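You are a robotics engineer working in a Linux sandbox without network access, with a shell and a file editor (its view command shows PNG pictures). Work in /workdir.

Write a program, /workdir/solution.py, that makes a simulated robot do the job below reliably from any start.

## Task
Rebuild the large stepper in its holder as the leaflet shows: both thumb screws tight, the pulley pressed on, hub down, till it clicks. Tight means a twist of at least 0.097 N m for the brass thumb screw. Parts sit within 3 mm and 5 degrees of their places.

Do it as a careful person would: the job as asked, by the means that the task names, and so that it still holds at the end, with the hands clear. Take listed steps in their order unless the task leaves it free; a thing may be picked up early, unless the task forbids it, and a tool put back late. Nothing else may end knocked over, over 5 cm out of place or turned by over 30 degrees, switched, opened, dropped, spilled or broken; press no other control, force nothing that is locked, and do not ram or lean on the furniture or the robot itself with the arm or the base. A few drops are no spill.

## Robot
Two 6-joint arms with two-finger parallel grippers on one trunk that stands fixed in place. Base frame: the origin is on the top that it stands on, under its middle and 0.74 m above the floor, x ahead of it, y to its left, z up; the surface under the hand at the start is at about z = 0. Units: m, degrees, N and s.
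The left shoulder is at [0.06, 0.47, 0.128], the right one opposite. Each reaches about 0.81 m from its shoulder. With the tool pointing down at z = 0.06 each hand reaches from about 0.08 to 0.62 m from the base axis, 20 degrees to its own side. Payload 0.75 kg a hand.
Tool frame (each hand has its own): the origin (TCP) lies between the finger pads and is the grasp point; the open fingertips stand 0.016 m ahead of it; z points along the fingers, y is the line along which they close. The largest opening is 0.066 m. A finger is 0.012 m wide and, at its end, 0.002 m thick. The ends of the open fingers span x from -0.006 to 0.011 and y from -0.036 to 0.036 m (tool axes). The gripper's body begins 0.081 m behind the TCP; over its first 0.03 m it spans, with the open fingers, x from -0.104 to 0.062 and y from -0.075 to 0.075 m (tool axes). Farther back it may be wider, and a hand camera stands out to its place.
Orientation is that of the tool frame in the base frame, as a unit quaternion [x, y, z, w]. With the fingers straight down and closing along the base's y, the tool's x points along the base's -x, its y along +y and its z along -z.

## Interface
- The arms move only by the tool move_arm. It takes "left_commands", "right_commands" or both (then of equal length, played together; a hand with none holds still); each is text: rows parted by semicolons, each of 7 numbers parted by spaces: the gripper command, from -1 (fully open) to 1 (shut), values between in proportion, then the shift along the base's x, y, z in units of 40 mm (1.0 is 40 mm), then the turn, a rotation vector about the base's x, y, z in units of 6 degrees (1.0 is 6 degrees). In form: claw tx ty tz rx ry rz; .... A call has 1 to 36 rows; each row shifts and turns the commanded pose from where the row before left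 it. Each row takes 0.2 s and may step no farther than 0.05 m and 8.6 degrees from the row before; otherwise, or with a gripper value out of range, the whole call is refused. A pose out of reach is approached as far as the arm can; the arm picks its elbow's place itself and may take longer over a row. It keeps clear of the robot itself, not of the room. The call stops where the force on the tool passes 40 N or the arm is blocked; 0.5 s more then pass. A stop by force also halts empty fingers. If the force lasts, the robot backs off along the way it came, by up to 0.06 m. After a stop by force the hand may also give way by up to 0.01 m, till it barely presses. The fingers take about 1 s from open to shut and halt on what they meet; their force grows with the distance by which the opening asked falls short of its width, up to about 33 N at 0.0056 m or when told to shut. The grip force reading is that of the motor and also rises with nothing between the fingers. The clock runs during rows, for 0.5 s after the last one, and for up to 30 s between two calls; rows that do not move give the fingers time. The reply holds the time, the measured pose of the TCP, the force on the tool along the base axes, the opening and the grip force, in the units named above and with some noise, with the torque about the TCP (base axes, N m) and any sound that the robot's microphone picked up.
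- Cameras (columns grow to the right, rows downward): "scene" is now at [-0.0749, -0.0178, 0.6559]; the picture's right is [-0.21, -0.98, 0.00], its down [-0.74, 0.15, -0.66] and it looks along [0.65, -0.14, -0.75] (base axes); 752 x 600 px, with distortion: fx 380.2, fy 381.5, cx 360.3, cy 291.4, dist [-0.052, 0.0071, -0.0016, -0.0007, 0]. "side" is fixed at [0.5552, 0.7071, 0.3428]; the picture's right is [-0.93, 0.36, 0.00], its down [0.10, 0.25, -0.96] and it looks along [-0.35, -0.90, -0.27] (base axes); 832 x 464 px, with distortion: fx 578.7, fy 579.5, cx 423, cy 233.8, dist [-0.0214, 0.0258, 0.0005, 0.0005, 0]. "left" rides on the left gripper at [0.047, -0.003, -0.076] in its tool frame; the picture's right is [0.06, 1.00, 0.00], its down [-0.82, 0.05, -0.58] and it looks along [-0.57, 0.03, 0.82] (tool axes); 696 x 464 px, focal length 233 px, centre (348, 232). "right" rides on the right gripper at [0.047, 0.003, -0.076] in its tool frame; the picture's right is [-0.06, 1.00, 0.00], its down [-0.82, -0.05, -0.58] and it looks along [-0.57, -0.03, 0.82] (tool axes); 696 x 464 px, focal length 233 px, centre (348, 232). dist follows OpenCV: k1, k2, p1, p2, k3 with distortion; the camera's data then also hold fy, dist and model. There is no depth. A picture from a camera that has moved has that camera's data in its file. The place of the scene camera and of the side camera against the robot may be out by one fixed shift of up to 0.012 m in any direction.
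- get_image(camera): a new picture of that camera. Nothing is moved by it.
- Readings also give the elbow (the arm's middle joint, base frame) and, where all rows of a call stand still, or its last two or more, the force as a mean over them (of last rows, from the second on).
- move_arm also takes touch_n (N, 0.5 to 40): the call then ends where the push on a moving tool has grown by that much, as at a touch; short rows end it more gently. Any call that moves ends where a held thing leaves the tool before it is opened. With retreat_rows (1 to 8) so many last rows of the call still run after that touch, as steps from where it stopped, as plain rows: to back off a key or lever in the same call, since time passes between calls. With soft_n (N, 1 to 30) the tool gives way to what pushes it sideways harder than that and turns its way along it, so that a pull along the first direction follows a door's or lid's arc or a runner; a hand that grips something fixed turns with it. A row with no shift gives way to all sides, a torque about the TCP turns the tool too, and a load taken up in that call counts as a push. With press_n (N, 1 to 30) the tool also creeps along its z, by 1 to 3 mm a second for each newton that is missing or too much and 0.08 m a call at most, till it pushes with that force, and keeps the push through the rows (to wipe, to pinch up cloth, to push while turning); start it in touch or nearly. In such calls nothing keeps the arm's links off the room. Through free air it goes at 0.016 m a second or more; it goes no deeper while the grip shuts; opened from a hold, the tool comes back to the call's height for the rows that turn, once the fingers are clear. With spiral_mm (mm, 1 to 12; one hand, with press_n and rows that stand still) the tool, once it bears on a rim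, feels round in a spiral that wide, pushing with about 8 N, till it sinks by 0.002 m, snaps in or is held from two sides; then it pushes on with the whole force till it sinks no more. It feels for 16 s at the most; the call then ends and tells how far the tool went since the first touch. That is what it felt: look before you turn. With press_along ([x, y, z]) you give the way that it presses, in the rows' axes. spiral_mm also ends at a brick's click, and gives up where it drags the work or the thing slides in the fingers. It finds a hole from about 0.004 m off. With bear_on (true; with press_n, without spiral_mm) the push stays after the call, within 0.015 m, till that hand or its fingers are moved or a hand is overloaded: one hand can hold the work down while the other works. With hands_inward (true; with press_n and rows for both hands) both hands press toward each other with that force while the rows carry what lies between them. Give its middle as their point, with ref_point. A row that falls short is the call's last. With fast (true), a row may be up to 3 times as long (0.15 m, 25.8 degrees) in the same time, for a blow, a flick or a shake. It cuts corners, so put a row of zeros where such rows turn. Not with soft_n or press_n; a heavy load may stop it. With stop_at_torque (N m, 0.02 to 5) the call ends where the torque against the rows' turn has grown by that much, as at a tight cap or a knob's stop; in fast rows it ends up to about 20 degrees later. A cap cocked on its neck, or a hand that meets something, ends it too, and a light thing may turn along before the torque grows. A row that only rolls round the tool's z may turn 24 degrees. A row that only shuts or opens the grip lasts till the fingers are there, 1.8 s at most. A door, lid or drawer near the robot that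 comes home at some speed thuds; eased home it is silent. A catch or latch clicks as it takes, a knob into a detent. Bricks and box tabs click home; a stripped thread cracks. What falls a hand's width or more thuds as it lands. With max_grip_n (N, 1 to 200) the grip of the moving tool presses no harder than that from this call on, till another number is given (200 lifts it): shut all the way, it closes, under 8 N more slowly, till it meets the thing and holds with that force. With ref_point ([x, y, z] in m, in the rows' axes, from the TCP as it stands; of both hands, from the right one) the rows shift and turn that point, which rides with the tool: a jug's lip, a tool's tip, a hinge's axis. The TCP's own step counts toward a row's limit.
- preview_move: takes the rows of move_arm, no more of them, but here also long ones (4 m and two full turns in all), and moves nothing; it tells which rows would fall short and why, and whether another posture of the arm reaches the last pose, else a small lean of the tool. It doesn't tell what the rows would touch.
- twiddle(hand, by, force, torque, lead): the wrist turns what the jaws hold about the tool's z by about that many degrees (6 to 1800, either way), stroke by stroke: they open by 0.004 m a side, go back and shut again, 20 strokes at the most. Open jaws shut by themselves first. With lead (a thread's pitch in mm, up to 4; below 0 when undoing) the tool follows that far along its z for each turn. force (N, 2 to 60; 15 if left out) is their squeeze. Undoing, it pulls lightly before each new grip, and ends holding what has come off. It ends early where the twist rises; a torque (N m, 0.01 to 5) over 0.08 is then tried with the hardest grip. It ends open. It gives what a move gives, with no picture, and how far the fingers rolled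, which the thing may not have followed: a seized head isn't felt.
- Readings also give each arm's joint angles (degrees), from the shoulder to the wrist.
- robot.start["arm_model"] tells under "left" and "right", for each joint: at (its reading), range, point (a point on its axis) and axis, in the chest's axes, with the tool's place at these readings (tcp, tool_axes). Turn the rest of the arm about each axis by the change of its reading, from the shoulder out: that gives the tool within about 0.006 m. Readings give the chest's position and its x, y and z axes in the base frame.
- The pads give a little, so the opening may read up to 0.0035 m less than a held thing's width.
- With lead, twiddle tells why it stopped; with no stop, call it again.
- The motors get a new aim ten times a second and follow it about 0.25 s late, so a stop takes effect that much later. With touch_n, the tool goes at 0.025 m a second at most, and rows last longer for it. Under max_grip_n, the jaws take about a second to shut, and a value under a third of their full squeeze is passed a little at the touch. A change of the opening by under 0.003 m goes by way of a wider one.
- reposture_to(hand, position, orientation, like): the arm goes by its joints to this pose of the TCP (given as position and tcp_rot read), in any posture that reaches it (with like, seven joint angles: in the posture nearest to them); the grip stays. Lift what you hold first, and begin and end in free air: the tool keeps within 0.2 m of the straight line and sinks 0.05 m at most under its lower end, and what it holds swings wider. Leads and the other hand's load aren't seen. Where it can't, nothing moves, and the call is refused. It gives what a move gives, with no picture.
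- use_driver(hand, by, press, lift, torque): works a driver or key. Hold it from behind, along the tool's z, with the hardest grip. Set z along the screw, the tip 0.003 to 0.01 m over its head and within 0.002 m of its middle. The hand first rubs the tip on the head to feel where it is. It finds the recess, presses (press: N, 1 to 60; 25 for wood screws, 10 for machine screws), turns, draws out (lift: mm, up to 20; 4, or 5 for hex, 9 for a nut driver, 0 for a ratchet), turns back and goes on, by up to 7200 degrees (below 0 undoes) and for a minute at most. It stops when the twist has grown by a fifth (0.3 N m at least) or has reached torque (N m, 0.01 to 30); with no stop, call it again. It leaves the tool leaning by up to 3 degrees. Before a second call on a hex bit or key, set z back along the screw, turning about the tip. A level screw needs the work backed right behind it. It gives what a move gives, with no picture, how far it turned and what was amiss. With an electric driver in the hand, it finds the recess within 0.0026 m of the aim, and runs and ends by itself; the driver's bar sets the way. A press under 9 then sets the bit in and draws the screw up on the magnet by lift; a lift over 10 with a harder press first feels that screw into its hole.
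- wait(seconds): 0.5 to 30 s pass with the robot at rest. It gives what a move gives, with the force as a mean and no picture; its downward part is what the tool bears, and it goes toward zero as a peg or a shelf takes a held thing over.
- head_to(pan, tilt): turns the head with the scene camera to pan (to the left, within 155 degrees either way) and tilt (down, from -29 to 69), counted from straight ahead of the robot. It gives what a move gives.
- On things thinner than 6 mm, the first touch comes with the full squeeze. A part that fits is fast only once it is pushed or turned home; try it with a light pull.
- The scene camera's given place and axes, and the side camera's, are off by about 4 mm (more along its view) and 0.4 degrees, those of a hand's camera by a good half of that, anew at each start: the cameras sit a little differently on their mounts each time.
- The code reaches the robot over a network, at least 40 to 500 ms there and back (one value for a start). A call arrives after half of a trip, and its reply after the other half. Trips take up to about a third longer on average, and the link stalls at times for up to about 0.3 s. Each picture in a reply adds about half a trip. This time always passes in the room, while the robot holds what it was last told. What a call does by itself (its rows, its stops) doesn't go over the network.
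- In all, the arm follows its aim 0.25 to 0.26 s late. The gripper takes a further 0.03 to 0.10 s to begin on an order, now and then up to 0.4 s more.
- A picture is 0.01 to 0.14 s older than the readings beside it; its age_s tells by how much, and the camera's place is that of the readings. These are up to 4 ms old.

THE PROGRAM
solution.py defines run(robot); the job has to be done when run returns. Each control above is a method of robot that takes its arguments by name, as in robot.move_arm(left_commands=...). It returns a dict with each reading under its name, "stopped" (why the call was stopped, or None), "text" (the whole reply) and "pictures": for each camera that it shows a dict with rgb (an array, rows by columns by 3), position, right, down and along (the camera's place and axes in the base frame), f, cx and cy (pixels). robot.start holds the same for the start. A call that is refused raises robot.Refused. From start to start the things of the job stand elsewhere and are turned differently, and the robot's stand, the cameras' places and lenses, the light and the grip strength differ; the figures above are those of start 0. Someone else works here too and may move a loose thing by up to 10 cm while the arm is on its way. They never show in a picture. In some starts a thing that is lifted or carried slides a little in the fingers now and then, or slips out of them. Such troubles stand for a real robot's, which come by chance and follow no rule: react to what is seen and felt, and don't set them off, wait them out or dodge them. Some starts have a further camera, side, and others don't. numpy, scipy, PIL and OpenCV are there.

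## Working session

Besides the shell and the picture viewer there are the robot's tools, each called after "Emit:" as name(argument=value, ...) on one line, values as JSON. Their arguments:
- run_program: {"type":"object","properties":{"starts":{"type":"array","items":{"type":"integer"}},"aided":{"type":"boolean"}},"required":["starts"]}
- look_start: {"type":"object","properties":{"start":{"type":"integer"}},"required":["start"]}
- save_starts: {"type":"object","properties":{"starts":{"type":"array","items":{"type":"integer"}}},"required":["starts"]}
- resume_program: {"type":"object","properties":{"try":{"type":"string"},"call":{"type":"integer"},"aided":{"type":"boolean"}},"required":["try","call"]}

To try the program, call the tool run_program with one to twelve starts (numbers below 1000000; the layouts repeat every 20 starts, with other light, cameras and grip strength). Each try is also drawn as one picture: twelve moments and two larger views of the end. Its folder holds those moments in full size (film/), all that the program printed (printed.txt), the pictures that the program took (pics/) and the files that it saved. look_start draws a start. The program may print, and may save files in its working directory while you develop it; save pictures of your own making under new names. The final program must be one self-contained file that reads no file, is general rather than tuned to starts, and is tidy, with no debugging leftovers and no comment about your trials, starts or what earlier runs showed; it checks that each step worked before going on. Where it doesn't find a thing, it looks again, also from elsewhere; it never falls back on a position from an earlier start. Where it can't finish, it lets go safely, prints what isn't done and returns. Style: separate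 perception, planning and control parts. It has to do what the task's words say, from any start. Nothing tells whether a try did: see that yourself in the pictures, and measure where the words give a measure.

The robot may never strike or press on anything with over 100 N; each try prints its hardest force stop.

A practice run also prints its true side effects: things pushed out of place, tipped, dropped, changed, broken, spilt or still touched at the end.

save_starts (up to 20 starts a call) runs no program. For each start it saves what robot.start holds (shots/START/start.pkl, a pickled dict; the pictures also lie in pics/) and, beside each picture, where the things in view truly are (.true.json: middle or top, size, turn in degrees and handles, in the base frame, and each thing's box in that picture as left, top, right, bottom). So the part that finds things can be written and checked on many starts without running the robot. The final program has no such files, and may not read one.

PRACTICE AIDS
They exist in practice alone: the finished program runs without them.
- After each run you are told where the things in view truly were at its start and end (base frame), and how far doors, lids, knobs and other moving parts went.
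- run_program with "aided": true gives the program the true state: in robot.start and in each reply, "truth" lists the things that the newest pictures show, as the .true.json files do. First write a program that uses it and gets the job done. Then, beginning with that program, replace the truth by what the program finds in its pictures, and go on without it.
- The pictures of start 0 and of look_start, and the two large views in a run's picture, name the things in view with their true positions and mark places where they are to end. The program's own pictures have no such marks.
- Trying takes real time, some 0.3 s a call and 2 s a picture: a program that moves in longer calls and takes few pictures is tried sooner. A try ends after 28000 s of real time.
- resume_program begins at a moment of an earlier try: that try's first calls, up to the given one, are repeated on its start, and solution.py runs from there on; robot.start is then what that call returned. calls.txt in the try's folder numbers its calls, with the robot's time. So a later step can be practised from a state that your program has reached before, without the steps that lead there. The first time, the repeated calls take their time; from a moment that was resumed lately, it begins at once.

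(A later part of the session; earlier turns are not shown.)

Emit:
run_program(starts=[0], aided=true)

```text
start 0: the program ran to its end; ended at 38 s after 38 calls; force stops 0; side effects: none; picture: runs/002_start0/film.png
truly, at the start (base frame, m): motor holder middle [0.42, 0.038, 0.009], turned -176.0 degrees; rear end cap middle [0.293, 0.219, 0.018], turned -18.0 degrees; wound stator middle [0.415, 0.257, 0.029], turned 68.0 degrees; toothed rotor middle [0.314, -0.292, 0.016], turned 3.0 degrees; front end cap middle [0.302, 0.048, 0.01], turned -6.0 degrees; brass thumb screw middle [0.423, -0.189, 0.049], turned -87.0 degrees; brass thumb screw middle [0.363, -0.192, 0.049], turned -87.0 degrees; blue belt pulley middle [0.273, -0.02, 0.009], turned -55.0 degrees; large stepper parts board middle [0.392, 0.224, 0.005], turned -77.0 degrees; large stepper parts board middle [0.355, -0.14, 0.022], turned -87.0 degrees; large stepper leaflet middle [0.63, 0.05, 0.133], turned -90.0 degrees
truly, at the end (base frame, m): motor holder middle [0.42, 0.038, 0.009], turned -176.0 degrees; rear end cap middle [0.293, 0.219, 0.018], turned -18.0 degrees; wound stator middle [0.415, 0.257, 0.029], turned 68.0 degrees; toothed rotor middle [0.314, -0.292, 0.016], turned 3.0 degrees; front end cap middle [0.236, 0.033, 0.01], turned -9.0 degrees; brass thumb screw middle [0.423, -0.189, 0.049], turned -87.0 degrees; brass thumb screw middle [0.363, -0.192, 0.049], turned -87.0 degrees; blue belt pulley middle [0.273, -0.02, 0.009], turned -55.0 degrees; large stepper parts board middle [0.392, 0.224, 0.005], turned -77.0 degrees; large stepper parts board middle [0.355, -0.14, 0.022], turned -87.0 degrees; large stepper leaflet middle [0.63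, 0.05, 0.133], turned -90.0 degrees; orange t-shirt middle [0.353, 0.592, 0.048], its own corners (two of the hem, then the upper outer ends) [[0.447, 0.601, 0.008], [0.343, 0.573, 0.006], [0.434, 0.721, 0.016], [0.422, 0.533, 0.005]], the middle of its top edge [0.243, 0.625, 0.009], 12% lying open; white laundry basket middle [0.455, 0.615, 0.043], turned -90.0 degrees; green t-shirt middle [0.561, 0.621, 0.05], its own corners (two of the hem, then the upper outer ends) [[0.463, 0.664, 0.006], [0.495, 0.645, 0.005], [0.464, 0.581, 0.034], [0.465, 0.596, 0.008]], the middle of its top edge [0.62, 0.6, 0.082], 13% lying open
]
left [0.42, 0.04, 0.08] err [-4.6  1.4  0.1] [-0.3 -0.3 -0.3] None [] 9.8 0.68 [1.3, -1.5, 2.9]
left [0.419, 0.04, 0.08] err [-3.7  1.5 -0.7] [-0.2 -0.2 -0.3] None [] 10.7 0.79 [-3.1, 4.2, 0.0]
left [0.418, 0.04, 0.08] err [-2.8  1.7 -1.1] [-0.2 -0.2 -0.3] None [] 11.7 1.73 [0.0, 1.7, 2.0]
left [0.417, 0.04, 0.08] err [-1.9  2.  -1.9] [-0.1 -0.1 -0.3] None [] 12.6 0.88 [4.2, -4.7, 1.8]
left [0.416, 0.04, 0.08] err [-1.   2.  -2.1] [-0.1 -0.1 -0.3] None [] 13.6 0.78 [2.4, -2.5, 2.2]
left [0.415, 0.04, 0.08] err [-0.9  2.9 -4.3] [ 0.1  0.1 -0.3] None [] 14.6 0.87 [4.8, -4.9, 2.1]
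left [0.414, 0.04, 0.08] err [ 0.   3.3 -5.4] [ 0.2  0.1 -0.3] None [] 15.5 0.72 [5.6, -6.1, 2.2]
left [0.413, 0.04, 0.08] err [ 0.   4.4 -8.9] [ 0.3  0.3 -0.2] None [] 16.5 0.83 [7.1, -7.6, 0.3]
left [0.412, 0.04, 0.08] err [ 0.9  4.4 -8.9] [ 0.5  0.3 -0.2] None [] 17.4 1.68 [5.3, -5.3, 0.3]
left [0.413, 0.04, 0.08] err [-0.2  4.3 -8.9] [ 0.5  0.3 -0.2] None [] 18.4 0.89 [4.5, -3.7, 0.4]
left [0.414, 0.04, 0.08] err [-1.4  4.4 -8.8] [ 0.5  0.3 -0.2] None [] 19.3 0.9 [-2.1, 2.6, -0.9]
left [0.415, 0.04, 0.08] err [-2.7  4.8 -8.5] [ 0.6  0.5 -0.2] None [] 20.3 0.76 [-4.3, 5.8, -1.6]
left [0.416, 0.04, 0.08] err [-3.3  4.2 -7.2] [ 0.6  0.3 -0.2] None [] 21.3 0.97 [-5.6, 8.5, -3.1]
left [0.417, 0.04, 0.08] err [-3.4  2.9 -4. ] [ 0.2  0.2 -0.2] None [] 22.3 0.86 [-8.9, 9.9, -1.3]
left [0.418, 0.04, 0.08] err [-4.3  2.8 -3.9] [ 0.2  0.2 -0.2] None [] 23.2 1.45 [-8.4, 9.7, -1.7]
left [0.419, 0.04, 0.08] err [-5.   2.4 -3.8] [ 0.2  0.2 -0.2] None [] 24.2 0.87 [-9.5, 10.2, -2.2]
left [0.42, 0.04, 0.08] err [-5.   1.3 -3.8] [ 0.2  0.2 -0.2] None [] 25.1 0.92 [-9.3, 10.1, -2.9]
left [0.3, 0.048, 0.07] err [-1.4  2.9 -9. ] [ 0.7  0.3 -0.5] None [] 26.7 1.81 [5.1, -8.4, -1.2]
pic 1.24 None
left [0.273, -0.02, 0.06] err [-3.6  6.5 -1.9] [ 0.3 -0.1 -0.3] None [] 28.4 1.47 [-3.9, 10.0, -0.5]
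pic 1.82 None
left [0.293, 0.219, 0.08] err [-2.5 -0.1  2.1] [ 0.1  0.1 -0.1] None [] 30.9 1.83 [3.6, -4.5, -0.3]
pic 1.17 None
left [0.415, 0.257, 0.1] err [-8.6  1.6  1.8] [-0.2  0.3  0.2] None [] 32.9 1.4 [-6.3, 2.8, -1.1]
pic 1.2 None
right [0.314, -0.292, 0.08] err [-1.7 -1.8  8.3] [ 0.9 -0.2  0.1] None [] 35.2 1.79 [-0.5, 0.7, 1.9]
pic 1.66 None
right [0.33, -0.19, 0.13] err [-3.5 -6.2  1.4] [0.5 0.3 0.2] None [] 37.1 1.76 [-4.9, -4.7, -1.6]
pic 1.31 None
right hand would fall short: row 1 (row 1: the arm is stretched; short by 0.074 m and 0.0 degrees; no clear posture reaches the last pose from here)
```

```bash
cd /workdir; ls -R runs/002_start0 | head -60; head -c 7000 runs/002_start0/printed.txt | cut -c1-900; cat runs/002_start0/calls.txt | head -5 | cut -c1-300
```

```text
runs/002_start0:
calls.txt
film
film.png
log.pkl
pics
printed.txt
solution.py

runs/002_start0/film:
00_0s.png
01_6s.png
02_6s.png
03_11s.png
04_16s.png
05_16s.png
06_22s.png
07_22s.png
08_28s.png
09_35s.png
10_35s.png
11_38s.png

runs/002_start0/pics:
000_left.json
000_left.png
000_right.json
000_right.png
000_scene.json
000_scene.png
000_side.json
000_side.png
003_left.json
003_left.png
006_left.json
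006_left.png
008_left.json
008_left.png
031_left.json
031_left.png
034_left.json
034_left.png
036_left.json
036_left.png
038_left.json
038_left.png
041_right.json
041_right.png
043_right.json
043_right.png
/workdir/runs/002_start0 3.13.15 (main, Aug  5 2026, 12:25:43) [GCC 15.3.0] ['.link', 'solution.py', 'printed.txt', 'pics'] ['Refused', '__class__', '__delattr__', '__dict__', '__dir__', '__doc__', '__eq__', '__firstlineno__', '__format__', '__ge__', '__getattr__', '__getattribute__', '__getstate__', '__gt__', '__hash__', '__init__', '__init_subclass__', '__le__', '__lt__', '__module__', '__ne__', '__new__', '__reduce__', '__reduce_ex__', '__repr__', '__setattr__', '__sizeof__', '__static_attributes__', '__str__', '__subclasshook__', '__weakref__', '_answer', '_n', 'start']
dict_keys(['stopped', 'text', 't', 'left_position', 'left_tcp_rot', 'left_contact_force', 'left_wrist_torque', 'left_opening', 'left_grasp_force', 'left_joint angles', 'left_elbow', 'right_position', 'right_tcp_rot', 'right_contact_force', 'right_wrist_torque', 'right_opening', 'right_grasp_force', 'right_joint angles', 'right_elbow', 'chest position', 'chest axes', 'head pan, tilt', 'truth', 'pictures', 'arm_model'])
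[{'name': 'motor holder', 'centre': [0.42, 0.038, 0.009], 'size': [0.13, 0.11, 0.017], 'yaw': -176.0, 'tilt': 0, 'foot_top_z': [0.0, 0.017]}, {'name': 'rear end cap', 'centre': [0.293, 0.219, 0.018], 'size': [0.056, 0.063, 0.018], 'yaw': -18.0, 'tilt': 0, 'foot_top_z': [0.009, 0.028]}, {'name': 'wound stator', 'centre': [0.415, 0.257, 0.029], 'size': [0.056, 0.056, 0.04], 'yaw': 68.0, 'tilt': 0, 'foot_top_z': [0.009, 0.049]}, {'name': 'toothed rotor', 'centre': [0.314, -0.292, 0.016], 'size': [0.032, 0.032, 0.085], 'yaw': 3.0, 'tilt': 90, 'foot_top_z': [-0.006, 0.038]}, {'name': 'front end cap', 'centre': [0.302, 0.048, 0.01], 'size': [0.056, 0.056, 0.02], 'yaw': -6.0, 'tilt': 0, 'foot_top_z': [0.0, 0.02]}, {'name': 'brass thumb screw', 'centre': [0.423, -0.189, 0.049], 'size': [0.015, 0.015, 0.079], 'yaw': -87.0, 'tilt': 0, 'foot_top_z': [0.009, 0.088]}, {'name': 'brass thumb screw', 'c
right [0.2, -0.3, 0.25] err [1.2 0.7 3.1] [ 0.7 -0.3  0. ] None [] 2.1 2.15 [2.1, 3.8, 2.9]
t: 2.1
left_position: [0.3104, 0.1696, 0.2647]
left_tcp_rot: [0.002, 1.0, 0.006, -0.007]
left_contact_force: [2.2, -2.8, 2.2]
left_wrist_torque: [0.08, 0.0, 0.05]
left_opening: 0.066
left_grasp_force: 0.0
left_joint angles: [50.1, 7.6, 0.0, 73.4, 0.1, 100.1, 49.8]
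left_elbow: [0.1228, 0.3941, 0.418]
right_position: [0.2012, -0.2993, 0.2531]
right_tcp_rot: [0.0, 1.0, 0.006, 0.003]
right_contact_force: [2.1, 3.8, 2.9]
right_wrist_torque: [0.06, -0.07, -0.09]
right_opening: 0.066
right_grasp_force: 0.0
right_joint angles: [50.1, -26.3, 0.0, 110.7, 0.3, 94.9, 50.1]
right_elbow: [0.0091, -0.531, 0.4229]
right joints allow a turn about the tool's z of: [120.0, -220.0]
chest position: [-0.0001, -0.0001, 0.1279]
chest axes: [[1.0, 0.0, 0.0], [0.0, 1.0, 0.0], [0.0, 0.0, 1.0]]
head pan, tilt: [-11.8, 48.7]
dict_keys(['stopped', 'text', 't', 'left_position', 'left_tcp_rot', 'left_contact_force', 'left_wrist_torque', 'left_opening', 'left_grasp_force', 'left_joint angles', 'left_elbow', 'right_position', 'right_tcp_rot', 'right_contact_force', 'right_wrist_torque', 'right_opening', 'right_grasp_force', 'right_joint angles', 'right_elbow', "right joints allow a turn about the tool's z of", 'chest position', 'chest axes', 'head pan, tilt', 'truth', 'pictures'])
left [0.4, 0.05, 0.22] err [-0.8  5.3 -5.3] [ 0.8  0.5 -0.3] None [] 3.9 1.81 [-5.5, 9.7, -3.9]
pic 1.27 None
taken
dict_keys(['stopped', 'text', 'taken', 'truth', 'pictures'])
[{'name': 'motor holder', 'centre': [0.42, 0.038, 0.009], 'size': [0.13, 0.11, 0.017], 'yaw': -176.0, 'tilt': 0, 'foot_top_z': [0.0, 0.017]}, {'name': 'rear end cap', 'centre': [0.293, 0.219, 0.018], 'size': [0.056, 0.063, 0.018], 'yaw': -18.0, 'tilt': 0, 'foot_top_z': [0.009, 0.028]}, {'name': 'wound stator', 'centre': [0.415, 0.257, 0.029], 'size': [0.056, 0.056, 0.04], 'yaw': 68.0, 'tilt': 0, 'foot_top_z': [0.009, 0.049]}, {'name': 'toothed rotor', 'centre': [0.314, -0.292, 0.016], 'size': [0.032, 0.032, 0.085], 'yaw': 3.0, 'tilt': 90, 'foot_top_z': [-0.006, 0.038]}, {'name': 'front end cap', 'centre': [0.302,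 0.048, 0.01], 'size': [0.056, 0.056, 0.02], 'yaw': -6.0, 'tilt': 0, 'foot_top_z': [0.0, 0.02]}, {'name': 'brass thumb screw', 'centre': [0.423, -0.189, 0.049], 'size': [0.015, 0.015, 0.079], 'yaw': -87.0, 'tilt': 0, 'foot_top_z': [0.009, 0.088]}, {'name': 'brass thumb screw', 'c
left [0.47, 0.05, 0.19] err [-4.7  2.8 -4.9] [ 0.6  0.3 -0. ] None [] 5.6 1.23 [-9.4, 10.5, -4.9]
pic 1.75 None
left [0.42, 0.04, 0.08] err [-4.4  0.9  1.1] [-0.3 -0.5 -0.5] None [] 7.5 1.48 [0.3, -1.2, 2.4]
pic 1.23 None
left [0.42, 0.04, 0.08] err [-4.6  1.2  0.4] [-0.3 -0.3 -0.3] None [] 8.8 0.78 [0.7, -1.5, 2.8]
left [0.42, 0.04, 0.08] err [-4.6  1.4  0.1] [-0.3 -0.3 -0.3] None [] 9.8 0.68 [1.3, -1.5, 2.9]
left [0.419, 0.04, 0.08] err [-3.7  1.5 -0.7] [-0.2 -0.2 -0.3] None [] 10.7 0.79 [-3.1, 4.2, 0.0]
left [0.418, 0.04, 0.08] err [-2.8  1.7 -1.1] [-0.2 -0.2 -0.3] None [] 11.7 1.73 [0.0, 1.7, 2.0]
left [0.417, 0.04, 0.08] err [-1.9  2.  -1.9] [-0.1 -0.1 -0.3] None [] 12.6 0.88 [4.2, -4.7, 1.8]
left [0.416, 0.04, 0.08] err [-1.   2.  -2.1] [-0.1 -0.1 -0.3] None [] 13.6 0.78 [2.4, -2.5, 2.2]
left [0.415, 0.04, 0.08] err [-0.9  2.9 -4.3] [ 0.1  0.1 -0.3] None [] 14.6 0.87 [4.8, -4.9, 2.1]
left [0.414, 0.04, 0.08] err [ 0.   3.3 -5.4] [ 0.2  0.1 -0.3] None [] 15.5 0.72 [5.6, -6.1, 2.2]
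left [0.413, 0.04, 0.08] err [ 0.   4.4 -8.9] [ 0.3  0.3 -0.2] None [] 16.5 0.83 [7.1, -7.6, 0.3]
left [0.412, 0.04, 0.08] err [ 0.9  4.4 -8.9] [ 0.5  0.3 -0.2] None [] 17.4 1.68 [5.3, -5.3, 0.3]
left [0.413, 0.04
1 2.1 s move_arm
2 3.9 s move_arm
3 4.1 s get_image
4 5.6 s move_arm
5 5.8 s get_image
```

```bash
cd /workdir; python3 -c "
import cv2,numpy as np,glob
fs=sorted(glob.glob('runs/002_start0/pics/0*.png'))[4:]
ims=[cv2.imread(f) for f in fs]
cv2.imwrite('v/a.png',np.vstack([np.hstack(ims[i*3:i*3+3]) for i in range(3)]))
"
```

```text
(no output)
```

View /workdir/v/a.png

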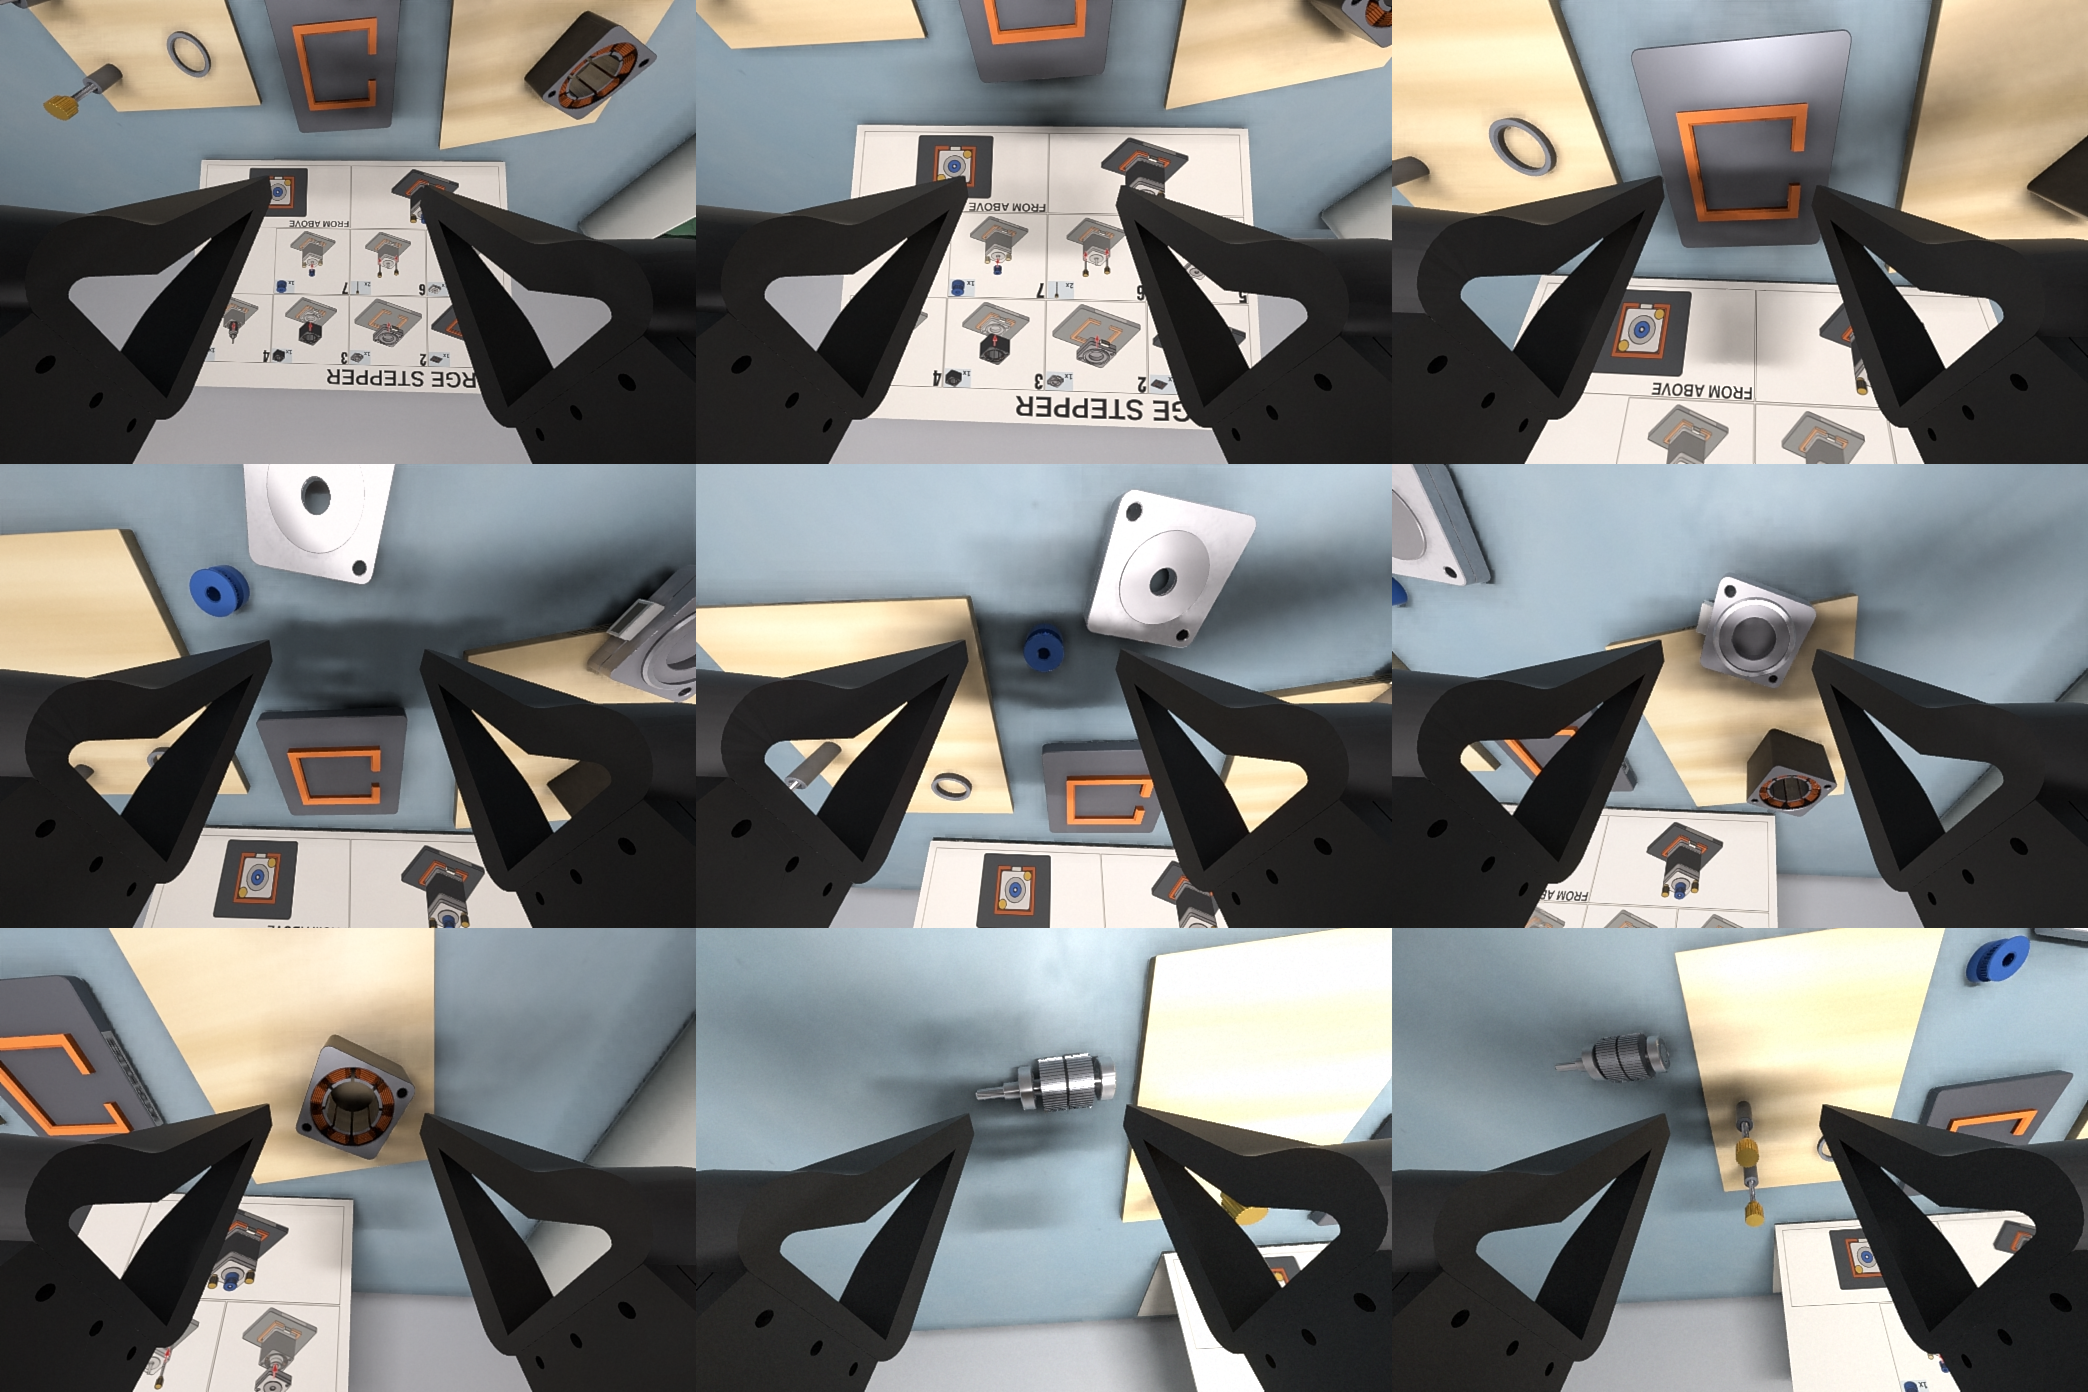

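```bash
cd /workdir; mkdir -p dev; cat > dev/kin.py <<'EOF'
import numpy as np
from scipy.spatial.transform import Rotation as Rot
class Chain:
    def __init__(s, m, chest):
        k=[0,1,3,4,5,6]
        s.at=np.radians(np.array(m['at'])[k]); s.lim=np.radians(np.array(m['range'])[k])
        s.pt=np.array(m['point'])[k]+chest; a=np.array(m['axis'])[k]; s.ax=a/np.linalg.norm(a,axis=1)[:,None]
        s.p0=np.array(m['tcp'])+chest; s.R0=Rot.from_matrix(np.array(m['tool_axes']).T).as_matrix()
    def fk(s,q):
        R=np.eye(3); t=np.zeros(3); ax=[]; pt=[]
        for i in range(6):
            ax.append(R@s.ax[i]); pt.append(R@s.pt[i]+t)
            Ri=Rot.from_rotvec(s.ax[i]*(q[i]-s.at[i])).as_matrix()
            t=t+R@(s.pt[i]-Ri@s.pt[i]); R=R@Ri
        p=R@s.p0+t; ax=np.array(ax); pt=np.array(pt)
        return p,R@s.R0,np.vstack([np.cross(ax,p-pt).T,ax.T])
    def ik(s,p,R,q):
        q=np.array(q,float)
        for _ in range(60):
            p1,R1,J=s.fk(q); e=np.r_[p-p1,Rot.from_matrix(R@R1.T).as_rotvec()]
            if np.abs(e).max()<1e-6: break
            d=np.linalg.solve(J.T@J+1e-6*np.eye(6),J.T@e); q+=d*min(1,0.3/np.abs(d).max())
        return q
EOF
python3 -c "
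import sys; sys.path.insert(0,'dev')
from kin import *
import pickle
np.set_printoptions(precision=2,suppress=True,linewidth=200)
s=pickle.load(open('shots/0/start.pkl','rb'))
c=Chain(s['arm_model']['left'],np.array(s['chest position']))
log=[r for r in pickle.load(open('runs/002_start0/log.pkl','rb')) if 't' in r]
D=Rot.from_euler('y',180,degrees=True).as_matrix()
cm=[[0.42,0.04,0.08]]*3+[[0.419-0.001*i,0.04,0.08] for i in range(8)]+[[0.413+0.001*i,0.04,0.08] for i in range(8)]+[[0.30,0.048,0.07],[0.273,-0.02,0.06],[0.293,0.219,0.08],[0.415,0.257,0.10]]
for p,r in zip(cm,log[3:]):
    q=np.radians(np.array(r['left_joint angles'])[[0,1,3,4,5,6]])
    qr=c.ik(np.array(r['left_position']),Rot.from_quat(r['left_tcp_rot']).as_matrix(),q)
    qc=c.ik(np.array(p),D,q)
    print(np.degrees(qc),np.degrees(qr-qc),np.degrees(qr-q),r['left_contact_force'])
"
```

```text
[50.04 47.33 44.16  0.03 88.54 50.  ] [ 0.33 -1.82  3.17 -0.13 -1.91 -0.12] [-0.03  0.01  0.03  0.1  -0.08 -0.12] [0.3, -1.2, 2.4]
[50.04 47.33 44.16  0.03 88.54 50.  ] [ 0.3  -1.84  3.34 -0.04 -1.99 -0.04] [ 0.04 -0.01  0.1  -0.01 -0.05 -0.04] [0.7, -1.5, 2.8]
[50.04 47.33 44.16  0.03 88.54 50.  ] [ 0.29 -1.88  3.48 -0.04 -2.09 -0.06] [ 0.03 -0.05  0.14 -0.01 -0.15 -0.06] [1.3, -1.5, 2.9]
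[50.12 47.11 44.57  0.03 88.35 50.08] [ 0.2  -1.51  2.95 -0.03 -1.76 -0.14] [ 0.02 -0.11  0.02  0.   -0.01 -0.06] [-3.1, 4.2, 0.0]
[50.2  46.89 44.97  0.03 88.16 50.16] [ 0.12 -1.36  2.74 -0.03 -1.7  -0.22] [ 0.02 -0.17  0.21  0.   -0.14 -0.07] [0.0, 1.7, 2.0]
[50.28 46.67 45.37  0.03 87.97 50.24] [ 0.02 -1.05  2.31 -0.01 -1.42 -0.32] [ 0.    0.03 -0.02  0.02 -0.05 -0.08] [4.2, -4.7, 1.8]
[50.36 46.46 45.77  0.03 87.79 50.32] [-0.05 -0.85  1.98 -0.01 -1.29 -0.39] [ 0.01 -0.09  0.05  0.02 -0.1  -0.08] [2.4, -2.5, 2.2]
[50.43 46.25 46.16  0.03 87.61 50.39] [-0.12 -0.64  2.02  0.01 -1.21 -0.47] [ 0.01  0.01 -0.03  0.05 -0.   -0.08] [4.8, -4.9, 2.1]
[50.51 46.05 46.54  0.03 87.43 50.47] [-0.2  -0.43  1.84 -0.06 -1.15 -0.54] [ 0.02  0.01 -0.02 -0.03 -0.02 -0.06] [5.6, -6.1, 2.2]
[50.59 45.84 46.92  0.03 87.26 50.55] [-0.31 -0.35  2.35  0.04 -1.52 -0.54] [-0.01 -0.11  0.18  0.08 -0.16 -0.09] [7.1, -7.6, 0.3]
[50.67 45.64 47.3   0.03 87.08 50.63] [-0.35 -0.07  1.84 -0.03 -1.2  -0.58] [ 0.02 -0.03  0.04  0.   -0.01 -0.05] [5.3, -5.3, 0.3]
[50.59 45.84 46.92  0.03 87.26 50.55] [-0.26 -0.27  2.21 -0.03 -1.37 -0.48] [ 0.04 -0.03  0.03  0.   -0.01 -0.03] [4.5, -3.7, 0.4]
[50.51 46.05 46.54  0.03 87.43 50.47] [-0.17 -0.54  2.69 -0.03 -1.58 -0.4 ] [-0.05 -0.1   0.13  0.   -0.15 -0.02] [-2.1, 2.6, -0.9]
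[50.43 46.25 46.16  0.03 87.61 50.39] [-0.1  -0.74  3.   -0.01 -1.53 -0.33] [-0.06 -0.08  0.16  0.02 -0.12 -0.03] [-4.3, 5.8, -1.6]
[50.36 46.46 45.77  0.03 87.79 50.32] [ 0.02 -0.84  2.93 -0.1  -1.44 -0.2 ] [-0.02  0.03  0.   -0.07  0.05  0.01] [-5.6, 8.5, -3.1]
[50.28 46.67 45.37  0.03 87.97 50.24] [ 0.07 -0.99  2.61  0.03 -1.3  -0.16] [-0.06  0.08 -0.11  0.06  0.08 -0.03] [-8.9, 9.9, -1.3]
[50.2  46.89 44.97  0.03 88.16 50.16] [ 0.15 -1.17  2.92  0.03 -1.43 -0.09] [-0.06  0.02 -0.11  0.06  0.13 -0.03] [-8.4, 9.7, -1.7]
[50.12 47.11 44.57  0.03 88.35 50.08] [ 0.23 -1.23  3.01  0.03 -1.46 -0.01] [-0.05  0.08 -0.12  0.06  0.08 -0.03] [-9.5, 10.2, -2.2]
[50.04 47.33 44.16  0.03 88.54 50.  ] [ 0.3  -0.97  2.54  0.03 -1.25  0.07] [-0.06  0.05 -0.2   0.06  0.19 -0.03] [-9.3, 10.1, -2.9]
[60.34 29.44 78.05  0.04 72.52 60.29] [-0.01  0.47  1.01 -0.05 -0.72 -0.45] [ 0.04 -0.09  0.07 -0.01  0.    0.04] [5.1, -8.4, -1.2]
[66.48 40.43 60.7   0.04 78.88 66.43] [ 0.17 -1.43  2.96 -0.25 -1.26 -0.12] [-0.05  0.   -0.04 -0.11  0.12  0.01] [-3.9, 10.0, -0.5]
[ 47.09   3.76 114.85   0.03  61.41  47.04] [ 0.32 -0.37  0.03  0.01  0.51  0.2 ] [ 0.01  0.09 -0.12 -0.06  0.12 -0.07] [3.6, -4.5, -0.3]
[30.94 14.46 95.79  0.02 69.78 30.89] [ 0.25 -1.45  1.75  0.4  -0.13  0.34] [-0.02  0.01 -0.06  0.12  0.06 -0.07] [-6.3, 2.8, -1.1]
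```

```bash
cd /workdir; cat > dev/ov0.py <<'EOF'
import cv2,json,glob,numpy as np,pickle
from scipy.spatial.transform import Rotation as Rot
log=[r for r in pickle.load(open('runs/002_start0/log.pkl','rb')) if r['pictures']]
fs=sorted(glob.glob('runs/002_start0/pics/0*.png'))[4:]
out=[]
for f,r in zip(fs,log):
    im=cv2.imread(f); c=list(r['pictures'].values())[0]
    R=np.array([c['right'],c['down'],c['along']]); 
    for t in r['truth']:
        if 'size' not in t or 'leaf' in t['name'] or t['tilt']: continue
        s=np.array(t['size'])/2
        z=s[2]
        if 'board' in t['name']: z=0.009-t['centre'][2]
        P=np.array([[-1,-1],[1,-1],[1,1],[-1,1]])*s[:2]; P=np.c_[P,np.full(4,z)]
        P=Rot.from_euler('z',t['yaw'],degrees=True).apply(P)+t['centre']
        Q=(P-c['position'])@R.T
        if (Q[:,2]<0.01).any(): continue
        uv=Q[:,:2]/Q[:,2:]*c['f']+[c['cx'],c['cy']]
        cv2.polylines(im,[uv.astype(np.int32)],True,(0,255,0),1)
    out.append(im)
cv2.imwrite('v/a.png',np.vstack([np.hstack([out[2],out[4]]),np.hstack([out[5],out[8]])]))
EOF
python3 dev/ov0.py
```

```text
(no output)
```

View /workdir/v/a.png

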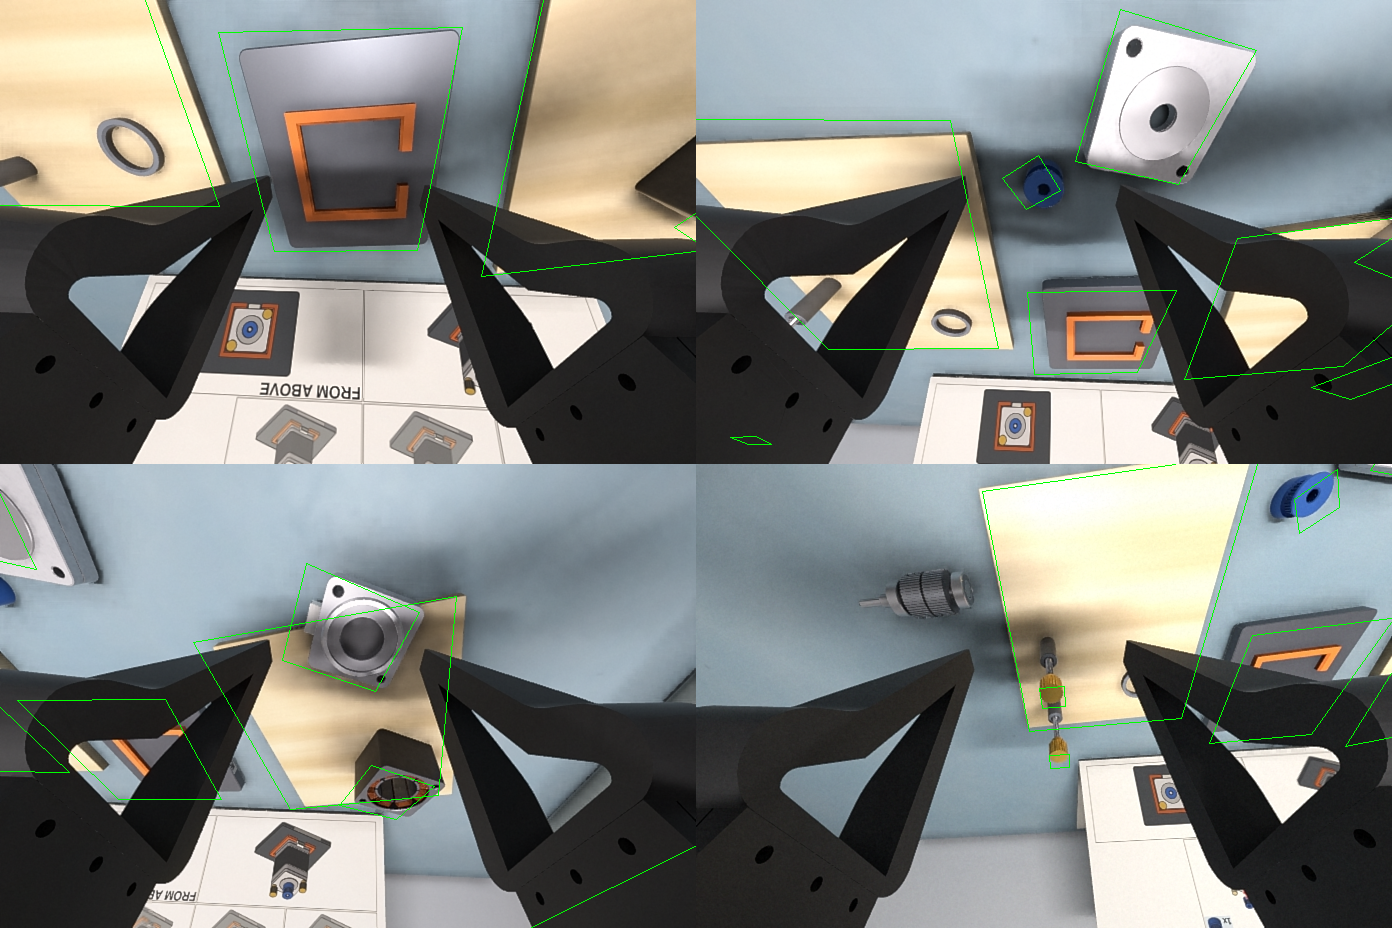

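```bash
cd /workdir; cat > dev/base.py <<'EOF'
import numpy as np, pickle, time
from scipy.spatial.transform import Rotation as Rot
from kin import Chain
np.set_printoptions(precision=2,suppress=True,linewidth=200)
K=[0,1,3,4,5,6]
def down(yaw=0,tilt=0):
    return (Rot.from_euler('z',yaw,degrees=True)*Rot.from_euler('y',180-tilt,degrees=True)).as_matrix()
def rv(R): return Rot.from_matrix(R).as_rotvec(degrees=True)
class Dev:
    def __init__(s,robot):
        s.robot=robot; s.log=[]; s.last=robot.start; st=robot.start
        s.chain={h:Chain(st['arm_model'][h],np.array(st['chest position'])) for h in('left','right')}
        s.cmd={h:s.pose(h) for h in s.chain}; s.grip={h:-1 for h in s.chain}
        s.qc={h:s.q(h) for h in s.chain}
        s.truth={}
        s.note('start',{},st)
    def note(s,name,kw,r,tag=None):
        for t in r.get('truth') or []:
            s.truth[t['name']]=t
        e=dict(r); e['pictures']={c:{k:v for k,v in p.items() if k!='rgb'} for c,p in r['pictures'].items()}
        e['call']=name; e['kw']=kw; e['tag']=tag; e['n']=len(s.log); e['cmd']=dict(s.cmd); e['qc']=dict(s.qc)
        if name=='get_image':
            import cv2
            for c,p in r['pictures'].items(): cv2.imwrite('im%03d.png'%e['n'],p['rgb'][...,::-1])
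        s.log.append(e)
        if 't' in r: s.last=r
    def call(s,name,tag=None,**kw):
        r=getattr(s.robot,name)(**kw); s.note(name,kw,r,tag); return r
    def pose(s,h): return np.array(s.last[h+'_position']),Rot.from_quat(s.last[h+'_tcp_rot']).as_matrix()
    def q(s,h):
        return s.chain[h].ik(*s.pose(h),np.radians(np.array(s.last[h+'_joint angles'])[K]))
    def rows(s,h,poses,step=0.04,ang=8):
        rows=[]; p0,R0=s.cmd[h]
        for p1,R1 in poses:
            d=np.array(p1)-p0; w=rv(R1@R0.T)
            n=int(max(1,np.ceil(np.linalg.norm(d)/step),np.ceil(np.linalg.norm(w)/ang)))
            rows+=["%.3f %.6f %.6f %.6f %.6f %.6f %.6f"%(s.grip[h],*(d/n/0.04),*(w/n/6))]*n
            p0,R0=np.array(p1,float),R1
        s.cmd[h]=(p0,R0); s.qc[h]=s.chain[h].ik(p0,R0,s.qc[h])
        return rows
    def go(s,h,*poses,tag=None,step=0.04,still=0,**kw):
        rows=s.rows(h,poses,step)+["%.3f 0 0 0 0 0 0"%s.grip[h]]*still
        while rows:
            r=s.call('move_arm',tag,**{h+'_commands':';'.join(rows[:36])},**kw); rows=rows[36:]
        if r['stopped']: print('STOP',r['stopped'])
        return r
    def goq(s,h,q,**kw):
        return s.go(h,s.chain[h].fk(q)[:2],**kw)
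    def pic(s,c,tag=None): return s.call('get_image',tag,camera=c)
    def save(s): pickle.dump(s.log,open('log.pkl','wb'))
EOF
cat > solution.py <<'EOF'
import sys; sys.path.insert(0,'/workdir/dev')
from base import *
def run(robot):
    d=Dev(robot)
    try:
        d.go('right',([0.2,-0.33,0.22],down(0)))
        def views(h,name,lst,top=None,c=None):
            t=d.truth[name]; top=t['foot_top_z'][1]
            for yaw,tilt,off,up in lst:
                c=np.array(d.truth[name]['centre'])
                R=down(yaw,tilt); f=np.array([np.cos(np.radians(yaw)),np.sin(np.radians(yaw)),0])
                p=c+f*off; p[2]=up
                p0,R0=d.cmd[h]
                hi=max(0.13,p0[2],p[2])
                d.go(h,([*p0[:2],hi],R0),([*p[:2],hi],R),(p,R))
                d.pic(h,name)
        views('left','rear end cap',[(0,0,0.02,0.055),(-70,0,0.02,0.055),(80,0,0.01,0.055),(-20,35,0.0,0.06),(60,35,0.0,0.06),(-100,35,0,0.06)])
        views('left','wound stator',[(0,0,0.02,0.085),(-70,0,0.02,0.085),(-20,35,0.0,0.085),(-100,35,0,0.085)])
        views('left','motor holder',[(0,0,0.0,0.06),(-70,0,0.0,0.06),(70,0,0.0,0.08),(-20,35,0.0,0.06),(-90,35,0,0.06)])
        views('left','front end cap',[(-40,0,0.0,0.125),(-100,0,0.01,0.055),(-110,35,0.0,0.06),(120,35,0,0.06)])
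        views('left','toothed rotor',[(-20,0,0.0,0.125),(-70,35,0.0,0.12),(-100,35,-0.03,0.10),(-100,50,-0.045,0.085)])
        d.go('left',([0.25,0.15,0.2],down(-50,0)),([0.2,0.33,0.22],down(0)))
        views('right','blue belt pulley',[(0,0,0.02,0.05),(70,0,0.0,0.05),(30,35,0.0,0.05),(30,55,-0.01,0.055)])
        views('right','brass thumb screw',[(90,0,0.0,0.125),(90,35,0.0,0.125),(60,45,-0.035,0.10),(90,55,-0.04,0.08)])
    finally: d.save()
EOF
```

```text
(no output)
```

Emit:
run_program(starts=[17], aided=true)

```text
start 17: the program ran to its end; ended at 109 s after 64 calls; force stops 0; side effects: none; picture: runs/003_start17/film.png
truly, at the start (base frame, m): motor holder middle [0.447, 0.048, 0.009], turned -102.0 degrees; rear end cap middle [0.171, 0.258, 0.009], turned 175.0 degrees; wound stator middle [0.415, 0.289, 0.029], turned 52.0 degrees; toothed rotor middle [0.299, 0.063, 0.043], turned 6.0 degrees; front end cap middle [0.224, 0.109, 0.01], turned 94.0 degrees; brass thumb screw middle [0.42, -0.182, 0.049], turned -90.0 degrees; brass thumb screw middle [0.36, -0.182, 0.049], turned -90.0 degrees; blue belt pulley middle [0.241, -0.287, 0.009], turned -160.0 degrees; large stepper parts board middle [0.355, -0.13, 0.022], turned -90.0 degrees; large stepper parts board middle [0.384, 0.235, 0.005], turned -84.0 degrees; large stepper leaflet middle [0.632, 0.041, 0.133], turned -90.0 degrees
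truly, at the end (base frame, m): motor holder middle [0.447, 0.048, 0.009], turned -102.0 degrees; rear end cap middle [0.171, 0.258, 0.009], turned 175.0 degrees; wound stator middle [0.415, 0.289, 0.029], turned 52.0 degrees; toothed rotor middle [0.299, 0.063, 0.043], turned 6.0 degrees; front end cap middle [0.224, 0.109, 0.01], turned 94.0 degrees; brass thumb screw middle [0.42, -0.182, 0.049], turned -90.0 degrees; brass thumb screw middle [0.36, -0.182, 0.049], turned -90.0 degrees; blue belt pulley middle [0.241, -0.287, 0.009], turned -160.0 degrees; large stepper parts board middle [0.355, -0.13, 0.022], turned -90.0 degrees; large stepper parts board middle [0.384, 0.235, 0.005], turned -84.0 degrees; large stepper leaflet middle [0.632, 0.041, 0.133], turned -90.0 degrees
STOP stopped in row 9 (right hand): the arm was blocked (upper arm on something outside); the commanded pose is now the measured one
STOP stopped in row 4 (right hand): the arm was blocked (upper arm on something outside); the commanded pose is now the measured one
```

```bash
cd /workdir; cat > dev/mont.py <<'EOF'
import cv2,numpy as np
def mont(ims,cols,out='/workdir/v/a.png',labels=None):
    h=max(i.shape[0] for i in ims); w=max(i.shape[1] for i in ims)
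    rows=-(-len(ims)//cols); M=np.zeros((rows*h,cols*w,3),np.uint8)
    for k,i in enumerate(ims):
        i=i.copy()
        if labels: cv2.putText(i,str(labels[k]),(3,14),0,0.5,(0,0,255),1)
        M[k//cols*h:k//cols*h+i.shape[0],k%cols*w:k%cols*w+i.shape[1]]=i
    cv2.imwrite(out,M)
def crop(im,u,v,r,z):
    M=np.array([[z,0,z*(r-u)],[0,z,z*(r-v)]],float)
    return cv2.warpAffine(im,M,(int(2*r*z),int(2*r*z)),flags=cv2.INTER_CUBIC)
EOF
python3 -c "
import sys; sys.path.insert(0,'dev')
from base import *; from mont import *
L=pickle.load(open('runs/003_start17/log.pkl','rb'))
for e in L:
    if e['stopped']: print(e['n'],e['right_joint angles'],e['right_position'],e['right_elbow'],e['right_contact_force'])
ims=[];lab=[]
for e in L:
    if e['call']=='get_image':
        c=list(e['pictures'].values())[0]; t=[t for t in e['truth'] if t['name']==e['tag']]
        if not t: continue
        t=min(t,key=lambda t:np.linalg.norm(np.array(t['centre'])-c['position']))
        Q=np.array([c['right'],c['down'],c['along']])@(np.array(t['centre'])-c['position']); uv=Q[:2]/Q[2]*c['f']+[348,232]
        ims.append(crop(cv2.imread('runs/003_start17/im%03d.png'%e['n']),*uv,100,2.5)[::-1,::-1]); lab.append(e['n'])
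print(lab)
mont(ims[:12],4,'v/a.png',lab[:12]); mont(ims[15:],4,'v/b.png',lab[15:])
"
```

```text
53 [48.6, -32.9, 0.0, 142.6, -7.3, 45.7, 12.8] [0.241, -0.2925, 0.1307] [-0.0152, -0.555, 0.412] [-0.1, -1.4, -3.8]
55 [48.8, -32.9, 0.0, 132.2, -6.2, 58.3, 11.1] [0.2445, -0.2872, 0.1804] [-0.0152, -0.555, 0.412] [0.4, 2.5, 2.5]
[3, 5, 7, 9, 11, 13, 15, 17, 19, 21, 23, 25, 27, 29, 31, 33, 35, 37, 39, 41, 43, 45, 47, 50, 52, 54, 56, 58, 60, 62, 64]
```

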